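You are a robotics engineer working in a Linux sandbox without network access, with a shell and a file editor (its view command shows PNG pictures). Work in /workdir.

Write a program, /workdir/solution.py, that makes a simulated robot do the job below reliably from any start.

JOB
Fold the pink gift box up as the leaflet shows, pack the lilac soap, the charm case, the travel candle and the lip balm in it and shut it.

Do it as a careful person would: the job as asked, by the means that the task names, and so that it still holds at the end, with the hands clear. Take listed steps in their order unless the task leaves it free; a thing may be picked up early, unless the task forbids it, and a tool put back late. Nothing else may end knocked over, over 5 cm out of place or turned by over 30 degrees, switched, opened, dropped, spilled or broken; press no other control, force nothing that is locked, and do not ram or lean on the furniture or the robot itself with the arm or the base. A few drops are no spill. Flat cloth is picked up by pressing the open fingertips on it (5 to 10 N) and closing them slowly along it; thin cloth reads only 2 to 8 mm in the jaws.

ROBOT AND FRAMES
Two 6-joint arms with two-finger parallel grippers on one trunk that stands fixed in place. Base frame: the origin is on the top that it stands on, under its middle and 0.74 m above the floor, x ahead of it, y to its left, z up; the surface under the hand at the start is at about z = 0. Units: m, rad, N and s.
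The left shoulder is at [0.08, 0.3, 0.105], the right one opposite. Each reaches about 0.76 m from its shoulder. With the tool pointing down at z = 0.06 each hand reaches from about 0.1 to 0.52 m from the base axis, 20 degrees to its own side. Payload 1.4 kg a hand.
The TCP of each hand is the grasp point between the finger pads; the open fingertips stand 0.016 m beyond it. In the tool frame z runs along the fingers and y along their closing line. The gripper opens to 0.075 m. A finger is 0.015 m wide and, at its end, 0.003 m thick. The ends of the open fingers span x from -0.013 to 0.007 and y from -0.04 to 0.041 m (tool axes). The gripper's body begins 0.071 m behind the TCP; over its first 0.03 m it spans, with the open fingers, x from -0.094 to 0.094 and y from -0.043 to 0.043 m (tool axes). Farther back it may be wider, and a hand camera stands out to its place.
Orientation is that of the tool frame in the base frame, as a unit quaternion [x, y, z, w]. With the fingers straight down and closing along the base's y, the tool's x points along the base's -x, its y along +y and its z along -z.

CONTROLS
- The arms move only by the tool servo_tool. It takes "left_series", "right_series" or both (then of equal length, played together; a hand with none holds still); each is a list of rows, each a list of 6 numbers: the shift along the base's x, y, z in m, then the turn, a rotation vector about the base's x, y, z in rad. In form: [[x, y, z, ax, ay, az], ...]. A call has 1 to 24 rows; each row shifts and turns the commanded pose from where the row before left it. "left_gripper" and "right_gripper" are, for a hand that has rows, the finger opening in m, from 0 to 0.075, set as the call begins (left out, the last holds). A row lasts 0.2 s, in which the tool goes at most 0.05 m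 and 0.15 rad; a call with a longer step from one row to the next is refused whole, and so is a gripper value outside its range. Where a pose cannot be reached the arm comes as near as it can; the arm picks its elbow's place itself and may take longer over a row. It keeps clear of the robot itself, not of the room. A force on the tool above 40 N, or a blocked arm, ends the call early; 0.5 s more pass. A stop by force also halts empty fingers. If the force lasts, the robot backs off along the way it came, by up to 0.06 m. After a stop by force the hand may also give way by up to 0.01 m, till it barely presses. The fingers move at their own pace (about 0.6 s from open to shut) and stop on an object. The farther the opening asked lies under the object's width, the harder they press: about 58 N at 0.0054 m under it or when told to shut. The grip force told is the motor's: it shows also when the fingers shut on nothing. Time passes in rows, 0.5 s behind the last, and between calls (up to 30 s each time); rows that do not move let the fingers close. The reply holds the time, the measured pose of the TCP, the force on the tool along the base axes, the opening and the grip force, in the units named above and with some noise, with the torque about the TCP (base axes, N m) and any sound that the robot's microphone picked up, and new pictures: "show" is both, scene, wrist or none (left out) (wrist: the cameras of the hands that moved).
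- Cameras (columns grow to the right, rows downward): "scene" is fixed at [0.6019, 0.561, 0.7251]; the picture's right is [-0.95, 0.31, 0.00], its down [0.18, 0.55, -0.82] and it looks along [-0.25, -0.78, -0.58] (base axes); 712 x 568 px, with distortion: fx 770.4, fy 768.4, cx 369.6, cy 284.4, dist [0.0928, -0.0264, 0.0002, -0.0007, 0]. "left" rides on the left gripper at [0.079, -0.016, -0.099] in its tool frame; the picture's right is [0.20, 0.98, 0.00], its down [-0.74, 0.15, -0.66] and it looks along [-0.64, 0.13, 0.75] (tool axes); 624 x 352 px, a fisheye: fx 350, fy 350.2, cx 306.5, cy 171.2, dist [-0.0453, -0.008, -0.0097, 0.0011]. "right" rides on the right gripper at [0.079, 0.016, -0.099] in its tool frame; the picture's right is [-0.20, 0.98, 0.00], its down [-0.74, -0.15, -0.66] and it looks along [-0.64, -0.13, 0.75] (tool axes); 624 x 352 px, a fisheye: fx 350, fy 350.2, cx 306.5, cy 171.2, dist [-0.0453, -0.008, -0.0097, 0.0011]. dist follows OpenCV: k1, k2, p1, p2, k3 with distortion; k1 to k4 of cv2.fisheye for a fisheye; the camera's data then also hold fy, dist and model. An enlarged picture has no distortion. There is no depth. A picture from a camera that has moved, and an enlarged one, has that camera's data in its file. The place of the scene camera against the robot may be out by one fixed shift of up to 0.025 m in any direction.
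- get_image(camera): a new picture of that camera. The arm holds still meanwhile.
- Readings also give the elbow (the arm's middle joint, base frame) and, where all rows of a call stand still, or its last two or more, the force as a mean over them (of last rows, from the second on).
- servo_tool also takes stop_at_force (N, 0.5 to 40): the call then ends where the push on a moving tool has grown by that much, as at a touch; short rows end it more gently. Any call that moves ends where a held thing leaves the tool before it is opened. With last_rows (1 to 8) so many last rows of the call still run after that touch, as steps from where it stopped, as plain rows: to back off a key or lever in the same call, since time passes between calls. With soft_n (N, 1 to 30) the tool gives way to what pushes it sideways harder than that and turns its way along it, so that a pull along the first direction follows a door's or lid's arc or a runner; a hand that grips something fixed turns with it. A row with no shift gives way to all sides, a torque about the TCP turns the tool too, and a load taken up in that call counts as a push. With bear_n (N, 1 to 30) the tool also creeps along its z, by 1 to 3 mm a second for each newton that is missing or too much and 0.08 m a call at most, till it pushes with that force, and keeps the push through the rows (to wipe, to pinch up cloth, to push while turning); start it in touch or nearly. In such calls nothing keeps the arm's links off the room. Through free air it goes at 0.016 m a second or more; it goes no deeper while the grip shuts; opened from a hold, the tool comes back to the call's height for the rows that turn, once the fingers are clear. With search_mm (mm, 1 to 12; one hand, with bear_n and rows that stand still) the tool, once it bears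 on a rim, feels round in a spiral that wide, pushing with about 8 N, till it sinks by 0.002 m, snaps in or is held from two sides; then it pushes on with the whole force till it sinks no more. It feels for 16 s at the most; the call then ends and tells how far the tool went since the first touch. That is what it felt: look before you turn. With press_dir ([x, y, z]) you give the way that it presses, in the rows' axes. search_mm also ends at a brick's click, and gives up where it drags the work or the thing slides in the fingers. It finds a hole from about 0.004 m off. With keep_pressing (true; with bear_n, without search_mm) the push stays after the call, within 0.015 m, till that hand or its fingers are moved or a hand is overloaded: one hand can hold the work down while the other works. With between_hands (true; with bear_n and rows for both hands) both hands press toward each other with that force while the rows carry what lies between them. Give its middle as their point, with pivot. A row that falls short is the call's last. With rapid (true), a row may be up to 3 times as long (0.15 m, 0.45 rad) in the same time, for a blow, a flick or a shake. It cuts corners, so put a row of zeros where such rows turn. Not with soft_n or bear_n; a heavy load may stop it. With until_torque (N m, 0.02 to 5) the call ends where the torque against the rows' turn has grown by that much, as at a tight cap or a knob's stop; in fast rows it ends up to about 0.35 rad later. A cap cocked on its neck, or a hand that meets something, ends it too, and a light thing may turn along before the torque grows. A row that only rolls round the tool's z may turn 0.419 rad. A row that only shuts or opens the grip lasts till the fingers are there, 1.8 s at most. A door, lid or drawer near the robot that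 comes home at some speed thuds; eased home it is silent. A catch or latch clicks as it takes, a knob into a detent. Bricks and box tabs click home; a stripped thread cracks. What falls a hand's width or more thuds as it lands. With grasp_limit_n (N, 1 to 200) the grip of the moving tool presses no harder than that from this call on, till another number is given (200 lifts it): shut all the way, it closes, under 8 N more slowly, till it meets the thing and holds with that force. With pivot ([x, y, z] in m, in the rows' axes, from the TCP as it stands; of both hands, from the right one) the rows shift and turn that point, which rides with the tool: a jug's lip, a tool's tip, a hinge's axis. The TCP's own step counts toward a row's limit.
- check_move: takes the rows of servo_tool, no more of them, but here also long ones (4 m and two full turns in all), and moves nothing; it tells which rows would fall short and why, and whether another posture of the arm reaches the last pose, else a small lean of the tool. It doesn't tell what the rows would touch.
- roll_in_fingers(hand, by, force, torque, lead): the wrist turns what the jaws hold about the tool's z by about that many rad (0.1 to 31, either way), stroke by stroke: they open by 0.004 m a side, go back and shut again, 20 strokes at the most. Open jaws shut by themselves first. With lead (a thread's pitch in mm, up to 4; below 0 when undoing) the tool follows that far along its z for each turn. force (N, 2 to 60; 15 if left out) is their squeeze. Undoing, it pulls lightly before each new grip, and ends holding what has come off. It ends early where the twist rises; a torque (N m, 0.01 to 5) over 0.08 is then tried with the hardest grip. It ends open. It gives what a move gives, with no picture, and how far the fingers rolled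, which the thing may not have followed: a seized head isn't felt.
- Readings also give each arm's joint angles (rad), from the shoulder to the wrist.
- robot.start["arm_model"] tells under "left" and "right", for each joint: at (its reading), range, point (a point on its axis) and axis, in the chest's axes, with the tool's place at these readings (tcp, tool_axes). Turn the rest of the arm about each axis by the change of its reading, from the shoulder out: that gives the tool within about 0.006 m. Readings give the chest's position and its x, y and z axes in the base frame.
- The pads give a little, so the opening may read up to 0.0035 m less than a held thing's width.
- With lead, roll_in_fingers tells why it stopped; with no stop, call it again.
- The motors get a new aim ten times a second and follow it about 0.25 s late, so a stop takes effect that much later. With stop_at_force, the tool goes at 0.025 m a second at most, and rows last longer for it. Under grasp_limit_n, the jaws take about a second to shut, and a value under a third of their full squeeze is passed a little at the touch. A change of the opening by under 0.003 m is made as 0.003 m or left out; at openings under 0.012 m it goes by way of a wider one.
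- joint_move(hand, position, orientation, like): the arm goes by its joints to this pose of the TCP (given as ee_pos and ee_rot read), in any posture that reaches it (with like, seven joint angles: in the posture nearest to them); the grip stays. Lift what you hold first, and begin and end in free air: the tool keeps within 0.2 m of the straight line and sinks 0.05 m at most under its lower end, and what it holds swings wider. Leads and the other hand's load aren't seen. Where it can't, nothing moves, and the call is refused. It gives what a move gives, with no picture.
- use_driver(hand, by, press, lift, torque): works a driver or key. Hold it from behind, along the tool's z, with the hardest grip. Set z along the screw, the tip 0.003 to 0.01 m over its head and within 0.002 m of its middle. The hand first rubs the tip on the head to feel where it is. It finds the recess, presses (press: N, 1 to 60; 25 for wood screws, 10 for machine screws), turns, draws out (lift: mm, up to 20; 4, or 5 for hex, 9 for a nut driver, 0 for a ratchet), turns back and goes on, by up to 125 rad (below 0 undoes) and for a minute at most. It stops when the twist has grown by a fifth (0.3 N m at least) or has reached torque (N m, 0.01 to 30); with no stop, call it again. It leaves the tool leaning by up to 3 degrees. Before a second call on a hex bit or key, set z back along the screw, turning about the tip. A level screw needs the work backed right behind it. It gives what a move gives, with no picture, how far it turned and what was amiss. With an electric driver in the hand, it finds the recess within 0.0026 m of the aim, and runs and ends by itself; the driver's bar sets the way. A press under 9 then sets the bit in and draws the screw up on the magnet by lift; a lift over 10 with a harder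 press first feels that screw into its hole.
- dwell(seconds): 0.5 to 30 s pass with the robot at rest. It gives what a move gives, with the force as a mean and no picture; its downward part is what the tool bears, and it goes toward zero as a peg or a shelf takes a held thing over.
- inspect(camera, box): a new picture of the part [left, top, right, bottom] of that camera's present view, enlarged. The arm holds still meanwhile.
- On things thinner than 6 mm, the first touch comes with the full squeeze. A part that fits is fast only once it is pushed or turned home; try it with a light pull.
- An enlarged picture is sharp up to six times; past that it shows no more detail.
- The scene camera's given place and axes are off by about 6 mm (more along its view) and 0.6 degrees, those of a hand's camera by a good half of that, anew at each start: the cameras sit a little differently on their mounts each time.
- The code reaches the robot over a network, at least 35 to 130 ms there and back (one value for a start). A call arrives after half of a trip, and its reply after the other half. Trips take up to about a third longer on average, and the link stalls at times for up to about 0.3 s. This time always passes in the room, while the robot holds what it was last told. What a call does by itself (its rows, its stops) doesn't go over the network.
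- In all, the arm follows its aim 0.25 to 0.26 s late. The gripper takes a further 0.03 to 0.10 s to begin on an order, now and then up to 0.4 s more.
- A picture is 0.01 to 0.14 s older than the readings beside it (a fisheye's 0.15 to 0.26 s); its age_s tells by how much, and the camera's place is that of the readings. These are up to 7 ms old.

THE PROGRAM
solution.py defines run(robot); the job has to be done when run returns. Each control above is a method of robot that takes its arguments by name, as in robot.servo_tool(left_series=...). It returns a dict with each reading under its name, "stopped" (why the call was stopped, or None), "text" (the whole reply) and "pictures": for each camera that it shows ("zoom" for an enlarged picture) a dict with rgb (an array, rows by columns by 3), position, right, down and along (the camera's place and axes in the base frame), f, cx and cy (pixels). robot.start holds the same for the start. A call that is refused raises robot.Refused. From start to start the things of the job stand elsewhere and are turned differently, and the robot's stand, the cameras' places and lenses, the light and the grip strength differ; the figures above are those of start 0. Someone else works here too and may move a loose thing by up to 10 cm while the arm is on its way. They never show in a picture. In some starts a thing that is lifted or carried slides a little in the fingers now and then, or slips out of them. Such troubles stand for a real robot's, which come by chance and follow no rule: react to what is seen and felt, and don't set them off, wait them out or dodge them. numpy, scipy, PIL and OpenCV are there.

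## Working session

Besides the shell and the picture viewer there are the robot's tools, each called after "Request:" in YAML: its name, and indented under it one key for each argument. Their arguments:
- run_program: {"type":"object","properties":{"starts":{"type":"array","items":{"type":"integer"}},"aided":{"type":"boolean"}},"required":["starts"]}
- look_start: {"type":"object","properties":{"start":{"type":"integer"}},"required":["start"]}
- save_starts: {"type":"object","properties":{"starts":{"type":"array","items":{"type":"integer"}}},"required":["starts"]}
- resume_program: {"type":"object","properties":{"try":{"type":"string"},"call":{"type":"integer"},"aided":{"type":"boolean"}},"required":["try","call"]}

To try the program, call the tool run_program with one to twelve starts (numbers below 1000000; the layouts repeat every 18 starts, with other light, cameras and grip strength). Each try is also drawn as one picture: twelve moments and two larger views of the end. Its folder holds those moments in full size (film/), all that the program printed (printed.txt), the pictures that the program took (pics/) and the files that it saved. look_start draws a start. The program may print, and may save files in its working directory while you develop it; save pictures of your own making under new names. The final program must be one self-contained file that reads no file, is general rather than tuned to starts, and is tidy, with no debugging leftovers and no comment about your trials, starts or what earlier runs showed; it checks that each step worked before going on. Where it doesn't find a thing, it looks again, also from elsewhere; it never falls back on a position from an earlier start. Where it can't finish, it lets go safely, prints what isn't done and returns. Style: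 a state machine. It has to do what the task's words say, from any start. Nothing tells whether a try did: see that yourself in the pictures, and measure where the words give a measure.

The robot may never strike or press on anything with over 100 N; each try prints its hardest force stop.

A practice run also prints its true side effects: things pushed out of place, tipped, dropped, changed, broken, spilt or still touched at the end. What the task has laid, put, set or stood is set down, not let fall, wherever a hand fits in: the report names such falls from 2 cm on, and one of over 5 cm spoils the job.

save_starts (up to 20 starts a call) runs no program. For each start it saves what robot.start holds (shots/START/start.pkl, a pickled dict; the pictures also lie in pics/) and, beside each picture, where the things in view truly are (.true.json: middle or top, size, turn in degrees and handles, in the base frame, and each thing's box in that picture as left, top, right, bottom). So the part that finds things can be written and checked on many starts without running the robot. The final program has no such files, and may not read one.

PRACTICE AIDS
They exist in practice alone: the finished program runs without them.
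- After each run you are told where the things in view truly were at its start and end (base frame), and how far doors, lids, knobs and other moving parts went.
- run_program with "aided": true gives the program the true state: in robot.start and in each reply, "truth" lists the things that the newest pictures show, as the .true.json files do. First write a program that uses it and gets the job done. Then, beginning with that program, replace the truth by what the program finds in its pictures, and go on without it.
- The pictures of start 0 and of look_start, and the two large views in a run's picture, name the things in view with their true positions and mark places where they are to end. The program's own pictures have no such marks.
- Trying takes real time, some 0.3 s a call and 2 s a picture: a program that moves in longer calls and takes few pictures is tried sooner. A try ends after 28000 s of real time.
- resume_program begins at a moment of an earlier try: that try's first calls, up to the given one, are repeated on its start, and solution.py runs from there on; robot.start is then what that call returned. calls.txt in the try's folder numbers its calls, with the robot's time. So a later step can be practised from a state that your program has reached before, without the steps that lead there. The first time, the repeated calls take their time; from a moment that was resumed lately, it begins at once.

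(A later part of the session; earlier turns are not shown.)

```bash
cd /workdir && ls
```

```text
__pycache__
dev.py
dry.py
exp
guard.py
kin0.py
lg.py
mk
mkdev
old
out
pics
plan.py
runs
shots
show.py
solution.py
src
start0
tmp
util.py
```

```bash
cd /workdir && cat src/a_geom.py src/b_box.py src/c_view.py
```

```text
"""Folds the pink gift box, packs the four gifts into it and shuts it."""
import cv2
import numpy as np
from scipy.spatial.transform import Rotation

# ---------------------------------------------------------------- geometry
# Poses are 4 x 4 matrices. Angles are in degrees, except for the arms' joints.

rad, deg, norm, invert = np.radians, np.degrees, np.linalg.norm, np.linalg.inv
X, Y, Z = np.eye(3)
ORIGIN = np.zeros(3)


class Trouble(Exception):
    """A step did not go as intended."""


def vec(*values):
    return np.array(values, float)


def unit(v):
    return v / norm(v)


def wrap(angle):
    return (angle + 180.0) % 360.0 - 180.0


def bearing(v):
    return deg(np.arctan2(v[1], v[0]))


def turn(vector):
    return cv2.Rodrigues(np.asarray(vector, float))[0]


def about(axis, angle):
    return turn(axis * rad(angle))


def pose(position, axes=np.eye(3)):
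    matrix = np.eye(4)
    matrix[:3, :3], matrix[:3, 3] = axes, position
    return matrix


def apply(matrix, points):
    return points @ matrix[:3, :3].T + matrix[:3, 3]


def motion(six, centre):
    """The pose change for a shift and a rotation vector about a centre."""
    axes = turn(six[3:])
    return pose(centre - axes @ centre + six[:3], axes)


def twists(axes, centre):
    """Shifts along three axes and turns about them at a centre, as columns about the origin."""
    return np.block([[axes, np.cross(centre, axes.T).T], [np.zeros((3, 3)), axes]])


def difference(a, b):
    """The shift and rotation vector that lead from pose a to pose b."""
    return np.r_[b[:3, 3] - a[:3, 3], Rotation.from_matrix(b[:3, :3] @ a[:3, :3].T).as_rotvec()]


def blend(a, b, share):
    return motion(share * difference(a, b), a[:3, 3]) @ a


def shares(amount):
    """Even fractions up to 1, as many as the amount rounded up."""
    count = max(1, int(np.ceil(amount)))
    return np.arange(1, count + 1) / count


def tool_axes(along, camera_side, lean=0.0):
    """Fingers along one direction, the camera toward another, the hand leaning toward it."""
    z = unit(along)
    x = unit(camera_side - z * (z @ camera_side))
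    return np.stack([x, np.cross(z, x), z], 1) @ about(Y, -lean)


# ---------------------------------------------------------------- arm model

HANDS = {"left": 1, "right": -1}
OTHER = {"left": "right", "right": "left"}
JOINT_LOW = vec(-2.58, -1.536, 0.035, -1.536, -1.536, -2.059)
JOINT_HIGH = vec(2.58, 2.059, 3.054, 1.536, 1.536, 2.059)
JOINT_STIFFNESS = vec(80, 80, 80, 10, 10, 10)
FLANGE = np.array([[0, 0, 1], [0, 1, 0], [-1, 0, 0.0]])
HAND_CAMERA = vec(0.079, 0, -0.099)
TIP = 0.016
OPEN = 0.075


def shoulder(hand):
    return vec(0.06, 0.3 * HANDS[hand], 0.105)


def forward(hand, q):
    """The tool's pose for six joint angles, and the joints' twists about the origin."""
    links = [(Z, (0.02, 0, 0)), (Y, (0, 0, 0.264)), (Y, (0.245, 0, 0.06)),
             (Y, (0.074, 0, 0)), (Z, (0, 0, 0)), (X, (0.1663, 0, -0.044))]
    point, axes, joints = shoulder(hand), np.eye(3), []
    for (axis, link), angle in zip(links, q - vec(0, 0, np.pi / 2, 0, 0, 0)):
        joints.append((point, axes @ axis))
        axes = axes @ turn(axis * angle)
        point = point + axes @ link
    points, spins = (np.array(a) for a in zip(*joints))
    return pose(point, axes @ FLANGE), np.hstack([np.cross(points, spins), spins]).T


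def inverse(hand, tool):
    """Joint angles for a tool pose; beyond the arm's length the elbow comes out straight."""
    wrist = apply(tool, vec(-0.044, 0, -0.1663)) - shoulder(hand)
    swing = np.arctan2(wrist[1], wrist[0])
    m = turn(-swing * Z) @ tool[:3, :3] @ FLANGE.T
    pitch = (np.arctan2(-m[2, 0], m[0, 0]) + 1.5) % (2 * np.pi) - 1.5
    r = np.hypot(wrist[0], wrist[1]) - 0.02 - 0.074 * np.cos(pitch)
    z = wrist[2] + 0.074 * np.sin(pitch)
    upper, fore = 0.264, np.hypot(0.245, 0.06)
    bend = np.arccos(np.clip((r * r + z * z - upper**2 - fore**2) / (2 * upper * fore), -1, 1))
    lift = np.arctan2(r, z) - np.arctan2(fore * np.sin(bend), upper + fore * np.cos(bend))
    elbow = bend + np.arctan2(0.06, 0.245)
    return vec(swing, lift, elbow, pitch - lift - elbow + np.pi / 2,
               np.arcsin(np.clip(m[1, 0], -1, 1)), np.arctan2(-m[1, 2], m[1, 1]))


def slack(q):
    """How far the joints are from their ends and from a straight elbow."""
    return min(np.min(q - JOINT_LOW), np.min(JOINT_HIGH - q), q[2] - 0.5)


def fingertip(point, axes, offset=0.0):
    """The tool pose that has a fingertip, so far along the closing line, at a point."""
    return pose(point - axes @ vec(0, offset, TIP), axes)


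# ---------------------------------------------------------------- box model
# Box frame: origin in the middle of the base, x toward the front wall, z up.
# "+" and "-" name the panels on its +y and -y side. Outlines are in mm, flat.

CARD = 0.003
TAG = {1: "+", -1: "-"}


class Panel:
    """A convex piece of card that hinges on its parent; `cuts` are its free edges."""

    def __init__(self, parent, hinge, outward, outline, cuts):
        self.parent = parent
        self.hinge = vec(*hinge, 0) / 1000
        self.outward = vec(*outward, 0)
        self.axis = np.cross(self.outward, Z)
        self.outline = np.array([(u, v, 0) for u, v in outline]) / 1000
        steps = np.roll(self.outline, -1, 0) - self.outline
        self.normals = np.cross(steps, Z) / norm(steps, axis=1)[:, None]
        self.normals *= np.sign(self.normals[0] @ (self.outline[0] - self.outline.mean(0)))
        self.bounds = np.sum(self.outline * self.normals, 1)
        self.rim = np.reshape([(self.outline[i] + steps[i] * share, self.normals[i])
                               for i in cuts for share in shares(norm(steps[i]) / 0.005)[:-1]],
                              (-1, 2, 3))


def across(near, far, near_half, far_half):
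    return [(near, -near_half), (near, near_half), (far, far_half), (far, -far_half)]


def make_panels():
    panels = {
        "base": Panel(None, (0, 0), (1, 0), across(-66.6, 66.7, 91.5, 91.5), []),
        "front": Panel("base", (66.7, 0), (1, 0), across(66.7, 109.7, 92, 92), [1, 3]),
        "top": Panel("front", (109.7, 0), (1, 0), across(109.7, 116.4, 88, 88), []),
        "inner": Panel("top", (116.4, 0), (1, 0), across(116.4, 156.6, 88.4, 85.4), [1, 2, 3]),
        "back": Panel("base", (-66.6, 0), (-1, 0), across(-66.6, -109.3, 91, 91), [1, 3]),
        "lid": Panel("back", (-109.3, 0), (-1, 0), across(-109.3, -232.3, 87, 87), []),
        "tuck": Panel("lid", (-232.3, 0), (-1, 0), across(-232.3, -267, 82, 70), [1, 2, 3]),
    }
    for s, tag in TAG.items():
        shapes = {
            "side": ("base", (0, 91.5), (0, 1),
                     [(-63.2, 91.5), (63.2, 91.5), (63.2, 134.7), (-63.2, 134.7)], [2]),
            "front ear": ("side" + tag, (63.2, 113.8), (1, 0),
                          [(63.2, 132.7), (63.2, 94.4), (117.8, 94.4), (117.8, 123), (98, 132.7)],
                          [1, 2, 3, 4]),
            "back ear": ("side" + tag, (-63.2, 113.8), (-1, 0),
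                         [(-63.2, 132.7), (-63.2, 94), (-112, 94), (-112, 123), (-95, 132.7)],
                         [1, 2, 3, 4]),
            "wing": ("lid", (-171.4, 86.7), (0, 1),
                     [(-227, 87), (-115, 87), (-119, 96), (-129, 106), (-141, 115),
                      (-155, 121.2), (-213, 121.2)], [1, 2, 3, 4, 5, 6]),
        }
        for name, (parent, hinge, outward, outline, cuts) in shapes.items():
            panels[name + tag] = Panel(parent, (hinge[0], s * hinge[1]),
                                       (outward[0], s * outward[1]),
                                       [(u, s * v) for u, v in outline], cuts)
    return panels


def hangs_on(name, crease):
    return name is not None and (name == crease or hangs_on(PANELS[name].parent, crease))


PANELS = make_panels()
CREASES = list(PANELS)[1:]
RIM_HANGS = np.array([[hangs_on(name, crease) for crease in CREASES]
                      for name, panel in PANELS.items() for _ in panel.rim])


def lying(x, y, heading):
    return pose((x, y, CARD / 2), about(Z, heading))


class Box:
    """The pose of the box, the angle of each crease, and the frames of its panels."""

    def __init__(self, place, angles=()):
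        self.place, self.centre, self.heading = place, place[:3, 3], bearing(place[:, 0])
        self.angles = {**dict.fromkeys(CREASES, 0.0), **dict(angles)}
        self.frames = {"base": place}
        for name in CREASES:
            panel = PANELS[name]
            fold = motion(np.r_[ORIGIN, panel.axis * rad(self.angles[name])], panel.hinge)
            self.frames[name] = self.frames[panel.parent] @ fold

    def folded(self, angles):
        return Box(self.place, {**self.angles, **angles})

    def placed(self, place):
        return Box(place, self.angles)

    def raised(self, height):
        return self.placed(pose(height * Z) @ self.place)

    def stages(self, goal):
        """Small steps from this state to another."""
        change = {name: goal.angles[name] - self.angles[name] for name in CREASES}
        step = difference(self.place, goal.place)
        amount = max(norm(step[:3]) / 0.04, norm(step[3:]) / 0.14,
                     max(abs(a) for a in change.values()) / 8)
        return [Box(blend(self.place, goal.place, share),
                    {name: self.angles[name] + share * change[name] for name in CREASES})
                for share in shares(amount)]

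    def hinge(self, name):
        """A point on a crease, and its direction."""
        frame, panel = self.frames[name], PANELS[name]
        return apply(frame, panel.hinge), frame[:3, :3] @ panel.axis

    def corners(self):
        return np.concatenate([apply(self.frames[n], p.outline) for n, p in PANELS.items()])

    def rim(self):
        """Points on all cut edges, with the outward direction and the panel's normal at each."""
        parts = []
        for name, frame in self.frames.items():
            points, outward = np.moveaxis(PANELS[name].rim @ frame[:3, :3].T, 1, 0)
            parts.append([points + frame[:3, 3], outward, np.zeros_like(points) + frame[:3, 2]])
        return np.concatenate(parts, 1)

    def hides(self, eye, points):
        """Which of the points lie behind some panel as seen from the eye."""
        hidden = np.zeros(len(points), bool)
        for name, frame in self.frames.items():
            panel, back = PANELS[name], invert(frame)
            start, ends = apply(back, eye), apply(back, points)
            crossing = ends[:, 2] * np.sign(start[2]) < -CARD / 4
            share = start[2] / np.where(crossing, start[2] - ends[:, 2], 1.0)
            hits = start + share[:, None] * (ends - start)
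            hidden |= crossing & ((hits @ panel.normals.T - panel.bounds).max(1) < CARD / 2)
        return hidden


# ---------------------------------------------------------------- pictures

TABLE_TINT = vec(0.93, 1.0, 0.86)


class View:
    """A picture with its camera, and the colour classes that the searches use."""

    def __init__(self, name, picture, joints=None, balance=None):
        self.name, self.lens, self.joints = name, picture, joints
        self.given = pose(picture["position"],
                          np.array([picture["right"], picture["down"], picture["along"]]).T)
        self.camera = self.given
        rgb = cv2.GaussianBlur(np.asarray(picture["rgb"], np.float32), (0, 0), 0.8) + 2
        self.height, self.width = rgb.shape[:2]
        ratio = rgb / rgb[..., 1:2]
        green = ((ratio[..., 0] < 0.99) & (ratio[..., 0] > 0.8) & (ratio[..., 2] < 0.97)
                 & (rgb[..., 1] > 70))
        self.balance = np.ones(3) if balance is None else balance
        if green.mean() > 0.05:
            self.balance = TABLE_TINT / np.median(ratio[green], 0)
        self.rgb = rgb * self.balance.astype(np.float32)
        r, g, b = np.moveaxis(self.rgb, 2, 0)
        self.light = (r + g + b) / 3
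        self.red, self.blue = np.log(r / g), np.log(b / g)
        self.pink = self.red - np.abs(self.blue - 0.02)
        self.blush = r - g - np.abs(b - 1.02 * g)

    @property
    def eye(self):
        return self.camera[:3, 3]

    def project(self, points):
        x, y, z = np.moveaxis((points - self.eye) @ self.camera[:3, :3], -1, 0)
        model, k = self.lens.get("model"), self.lens.get("dist")
        if model == "fisheye":
            r = np.hypot(x, y) + 1e-9
            t = np.minimum(np.arctan2(r, z), 1.35)
            scale = t * np.polyval([k[3], k[2], k[1], k[0], 1], t * t) / r
            x, y = x * scale, y * scale
        else:
            x, y = x / np.maximum(z, 1e-3), y / np.maximum(z, 1e-3)
            if model:
                r2 = np.minimum(x * x + y * y, 1.0)
                scale = np.polyval([k[4], k[1], k[0], 1], r2)
                x, y = (x * scale + 2 * k[2] * x * y + k[3] * (r2 + 2 * x * x),
                        y * scale + 2 * k[3] * x * y + k[2] * (r2 + 2 * y * y))
        return np.stack([self.lens["f"] * x + self.lens["cx"],
                         self.lens.get("fy", self.lens["f"]) * y + self.lens["cy"]], -1)

    def inside(self, pixels, border=2):
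        return np.all((pixels > border) & (pixels < vec(self.width, self.height) - 1 - border), -1)

    @staticmethod
    def read(image, pixels):
        return cv2.remap(image, pixels.astype(np.float32), None, cv2.INTER_LINEAR)

    def match_rim(self, box, reach):
        """Pairs the box's cut edges with the ends of pink found within `reach` pixels of them.

        Gives the rim indices, the side of the card that faces the camera, the edges' normals
        and the pixels found, and then the indices of all rim points that ought to show.
        """
        points, outward, normal = box.rim()
        sight = self.eye - points
        facing = np.sum(sight * normal, 1) / norm(sight, axis=1)
        face = np.sign(facing)[:, None] * CARD / 2
        near = points + face * normal
        pixels = self.project(near)
        along = self.project(near + 0.001 * np.cross(outward, normal)) - pixels
        out = along[:, ::-1] * (1, -1) / (norm(along, axis=1)[:, None] + 1e-9)
        spread = np.sum((self.project(near + 0.001 * outward) - pixels) * out, 1)
        out *= np.sign(spread)[:, None]
        cut = np.sum((self.project(points - face * normal) - pixels) * out, 1)
        due = np.flatnonzero(self.inside(pixels, 5) & (np.abs(facing) > 0.12)
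                             & ~box.hides(self.eye, near))
        if not len(due):
            return due, face[due], out[due], pixels[due], due
        pixels, out, cut = pixels[due, None], out[due, None], cut[due, None, None]
        steps = np.arange(-reach, reach + 0.1, 0.5 if reach < 12 else 1.0)
        line = pixels + out * steps[None, :, None]
        before, beyond = line - 2.5 * out, line + (3 + np.maximum(cut, 0)) * out
        fall = self.read(self.blush, line - out) - self.read(self.blush, line + out)
        ground = self.read(self.pink, beyond)
        good = ((self.read(self.pink, before) > 0.17)
                & (fall > 0.22 * self.read(self.blush, before))
                & (fall >= np.roll(fall, 1, 1)) & (fall > np.roll(fall, -1, 1))
                & ((ground < -0.07) | ((ground > 0.17) & (cut[..., 0] > 1)))
                & (self.read(self.light, beyond) > 0.5 * self.read(self.light, before))
                & self.inside(before) & self.inside(beyond))
        good[:, [0, -1]] = False
        rows = np.flatnonzero(good.any(1))
        best = np.argmin(np.where(good, np.abs(steps), np.inf), 1)[rows]
        low, mid, high = (fall[rows, best + k] for k in (-1, 0, 1))
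        shift = (steps[1] - steps[0]) * 0.5 * (low - high) / (low - 2 * mid + high)
        out = out[rows, 0]
        return due[rows], face[due[rows]], out, line[rows, best] + shift[:, None] * out, due

    def rim_error(self, box, match):
        """How many pixels each paired edge is off, and how that changes as the edge moves."""
        index, face, out, found, _ = match
        points, _, normal = box.rim()[:, index]
        points = points + face * normal
        pixels = self.project(points)
        slope = np.stack([np.sum((self.project(points + 1e-4 * axis) - pixels) * out, 1)
                          for axis in (X, Y, Z)], 1) / 1e-4
        return np.sum((pixels - found) * out, 1), np.hstack([slope, np.cross(points, slope)])
```

```bash
cd /workdir && cat src/d_track.py src/f_arms.py
```

```text
# ---------------------------------------------------------------- tracking

def six(shift, angle):
    return np.r_[[shift] * 3, [rad(angle)] * 3]


class Tracker:
    """A Kalman filter over the box's state and the errors of the arms and cameras.

    Each arm has offsets of its joints, of its foot and of its camera's mount. Each picture has
    a small error of its own as well.
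    """

    SLOTS = {"left": slice(0, 18), "right": slice(18, 36), "scene": slice(36, 42)}
    PICTURE, PLACE, FOLDS = slice(42, 48), slice(48, 54), slice(54, 68)

    def __init__(self):
        arm = np.r_[rad(vec(0.7, 1, 2, 2, 2, 3)), six(0.002, 0.3), six(0.002, 0.25)]
        self.errors = np.zeros(48)
        self.spread = np.diag(np.r_[arm, arm, six(0.012, 0.5), np.ones(26)] ** 2)
        self.box = None

    def foot(self, hand):
        return motion(self.errors[self.SLOTS[hand]][6:12], shoulder(hand))

    def tool(self, hand, joints):
        """Where the tool truly is at these joint readings."""
        return self.foot(hand) @ forward(hand, joints + self.errors[self.SLOTS[hand]][:6])[0]

    def joints(self, hand, tool):
        """The joint readings at which the tool truly has this pose."""
        return inverse(hand, invert(self.foot(hand)) @ tool) - self.errors[self.SLOTS[hand]][:6]

    def correct(self, view):
        """Sets the view's true camera pose; gives the camera's twist for each error."""
        slot, columns = self.SLOTS[view.name], np.zeros((6, 48))
        errors = self.errors[slot]
        if view.name == "scene":
            view.camera = motion(errors, view.given[:3, 3]) @ view.given
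            columns[:, slot] = twists(np.eye(3), view.eye)
        else:
            hand, tool = view.name, self.tool(view.name, view.joints)
            mount = invert(forward(hand, view.joints)[0]) @ view.given
            view.camera = tool @ motion(errors[12:], HAND_CAMERA) @ mount
            columns[:, slot] = np.hstack([forward(hand, view.joints + errors[:6])[1],
                                          twists(np.eye(3), shoulder(hand)),
                                          twists(tool[:3, :3], view.eye)])
        columns[:, self.PICTURE] = twists(np.eye(3), view.eye)
        view.camera = motion(self.errors[self.PICTURE], view.eye) @ view.camera
        return columns

    def forget(self, slot, deviations):
        self.spread[slot, :] = self.spread[:, slot] = 0
        self.spread[slot, slot] = np.diag(np.square(deviations))

    def expect(self, box, shift=0.008, loose=(), lifted=False):
        """Starts anew from where the box ought to be; the `loose` creases are in doubt."""
        self.box = box
        rise, tilt = (0.01, 0.1) if lifted else (0.0004, 0.004)
        self.forget(self.PLACE, vec(shift, shift, rise, tilt, tilt, 8 * shift))
        self.forget(self.FOLDS, rad([20 if name in loose else 2 if abs(box.angles[name]) > 5
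                                     else 0.5 for name in CREASES]))

    def shift_state(self, box, errors, change):
        self.errors = errors + change[:48]
        self.box = Box(motion(change[self.PLACE], box.centre) @ box.place,
                       zip(CREASES, list(box.angles.values()) + deg(change[self.FOLDS])))

    def fit(self, view, reaches=(24, 16, 10, 6, 4, 3)):
        """Fits the box's edges to a picture; gives the share of them that was found."""
        self.forget(self.PICTURE, six(0.0012, 0.25))
        box, errors, change = self.box, self.errors, np.zeros(68)
        prior = weight = invert(self.spread)
        for reach in reaches:
            columns = self.correct(view)
            match = view.match_rim(self.box, reach)
            if len(match[0]) < 25:
                self.box, self.errors = box, errors
                self.correct(view)
                return 0.0
            miss, slope = view.rim_error(self.box, match)
            points, axes = np.moveaxis([self.box.hinge(name) for name in CREASES], 1, 0)
            creases = np.hstack([np.cross(points, axes), axes]).T
            rows = np.hstack([-slope @ columns, slope @ twists(np.eye(3), self.box.centre),
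                              slope @ creases * RIM_HANGS[match[0]]])
            miss = miss - rows @ change
            for _ in range(5):
                trust = 1 / (1 + ((miss + rows @ change) * 4 / reach) ** 2) / (reach / 3) ** 2
                weight = prior + rows.T @ (rows * trust[:, None])
                change = np.linalg.solve(weight, -rows.T @ (trust * miss))
            self.shift_state(box, errors, change)
        self.correct(view)
        self.errors[self.PICTURE] = 0
        self.spread = invert(weight)
        return len(match[0]) / len(match[4])


# ---------------------------------------------------------------- arm motion

HAND_HULL = np.array([(0, -0.04, TIP), (0, 0.04, TIP), (-0.095, -0.05, -0.055),
                      (-0.095, 0.05, -0.055), (0.01, -0.06, -0.06), (0.01, 0.06, -0.06),
                      (0.1, 0, -0.08)])


class Arms:
    """Moves the arms along paths of joint readings, made from true poses."""

    def __init__(self, robot, tracker):
        self.robot, self.tracker = robot, tracker
        self.reply = robot.dwell(seconds=0.5)
        self.aim = {hand: self.joints(hand) for hand in HANDS}

    def joints(self, hand):
        axes = Rotation.from_quat(self.reply[hand + "_ee_rot"]).as_matrix()
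        return inverse(hand, pose(self.reply[hand + "_ee_pos"], axes))

    def tool(self, hand):
        return self.tracker.tool(hand, self.joints(hand))

    def width(self, hand):
        return self.reply[hand + "_grip_width"]

    def ease(self, hand, *tools):
        """The least slack of the joints over these poses; below 0, one is out of reach."""
        return min(slack(self.tracker.joints(hand, tool)) for tool in tools)

    def solve(self, hand, tool, force=ORIGIN):
        """Joint aims for a pose, set beyond it so that the soft joints push with a force."""
        q = self.tracker.joints(hand, tool)
        wrench = np.r_[force, np.cross(apply(tool, TIP * Z), force)]
        q = q + wrench @ forward(hand, q)[1] / JOINT_STIFFNESS
        if slack(q) < -0.03:
            raise Trouble(f"the {hand} hand cannot reach its goal")
        return np.clip(q, JOINT_LOW, JOINT_HIGH)

    def play(self, paths, grips=None, pace=0.03, rest=0):
        """Runs paths of joint aims, the hands in step, at `pace` metres a row at most."""
        count = max(len(path) for path in paths.values())
        rows = {hand: [] for hand in paths}
        for i in range(count):
            legs = {hand: (self.aim[hand], path[min(i, len(path) - 1)])
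                    for hand, path in paths.items()}
            amount = max(self.rows_needed(hand, *leg, pace) for hand, leg in legs.items())
            for hand, (start, end) in legs.items():
                rows[hand] += self.steps(hand, start, end, amount).tolist()
                self.aim[hand] = end
        orders = {hand + "_gripper": float(width) for hand, width in (grips or {}).items()}
        rows = {hand + "_series": part + [[0.0] * 6] * rest for hand, part in rows.items()}
        for i in range(0, max(len(part) for part in rows.values()), 24):
            self.reply = self.robot.servo_tool(
                **{key: part[i:i + 24] for key, part in rows.items()}, **orders)
            orders = {}
            if self.reply["stopped"] or "out of reach" in self.reply["text"]:
                self.aim.update({hand: self.joints(hand) for hand in paths})
                raise Trouble(self.reply["stopped"] or "an arm fell short of its path")

    @staticmethod
    def steps(hand, start, end, amount):
        tools = [forward(hand, start + share * (end - start))[0] for share in (0, *shares(amount))]
        return np.array([difference(a, b) for a, b in zip(tools, tools[1:])])

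    def rows_needed(self, hand, start, end, pace):
        steps = self.steps(hand, start, end, np.abs(end - start).sum() / 0.15)
        return len(steps) * max(norm(steps[:, :3], axis=1).max() / pace,
                                norm(steps[:, 3:], axis=1).max() / 0.147)

    def line(self, hand, tool, force=ORIGIN):
        """Joint aims along the straight way from where the tool is to a pose."""
        start = self.tool(hand)
        step = difference(start, tool)
        return [self.solve(hand, blend(start, tool, share), force * (share == 1))
                for share in shares(max(norm(step[:3]) / 0.055, norm(step[3:]) / 0.28))]

    def move(self, hand, tool, grip=None, force=ORIGIN, **options):
        self.play({hand: self.line(hand, tool, force)},
                  None if grip is None else {hand: grip}, **options)

    def grip(self, grips):
        self.play({hand: [self.aim[hand]] for hand in grips}, grips)

    def settle(self, goals):
        """Makes up for the joints' friction, so that the tools come to rest at their goals."""
        for _ in range(2):
            if all(norm(difference(self.tool(hand), tool)[:3]) < 0.002
                   for hand, tool in goals.items()):
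                return
            aims = {hand: self.aim[hand] + np.clip(self.solve(hand, tool) - self.joints(hand),
                                                   -0.03, 0.03) for hand, tool in goals.items()}
            self.play({hand: [np.clip(q, JOINT_LOW, JOINT_HIGH)] for hand, q in aims.items()})

    def route(self, hand, end, height):
        """Joint aims up, across and down to a posture, the hand keeping above a height."""
        start, path = self.joints(hand), []
        for share in (0, *shares(np.abs(end - start).max() / 0.42)):
            tool = self.tracker.tool(hand, start + share * (end - start))
            lack = max(0.0, height - apply(tool, HAND_HULL)[:, 2].min())
            if share or lack:
                q = self.tracker.joints(hand, pose(lack * Z) @ tool)
                path.append(np.clip(q, JOINT_LOW, JOINT_HIGH))
        return path + [end] * bool(lack)

    def travel(self, goals, grips=None, height=0.08, rest=0):
        self.play({hand: self.route(hand, self.solve(hand, tool), height)
                   for hand, tool in goals.items()}, grips, 0.048, rest)
```

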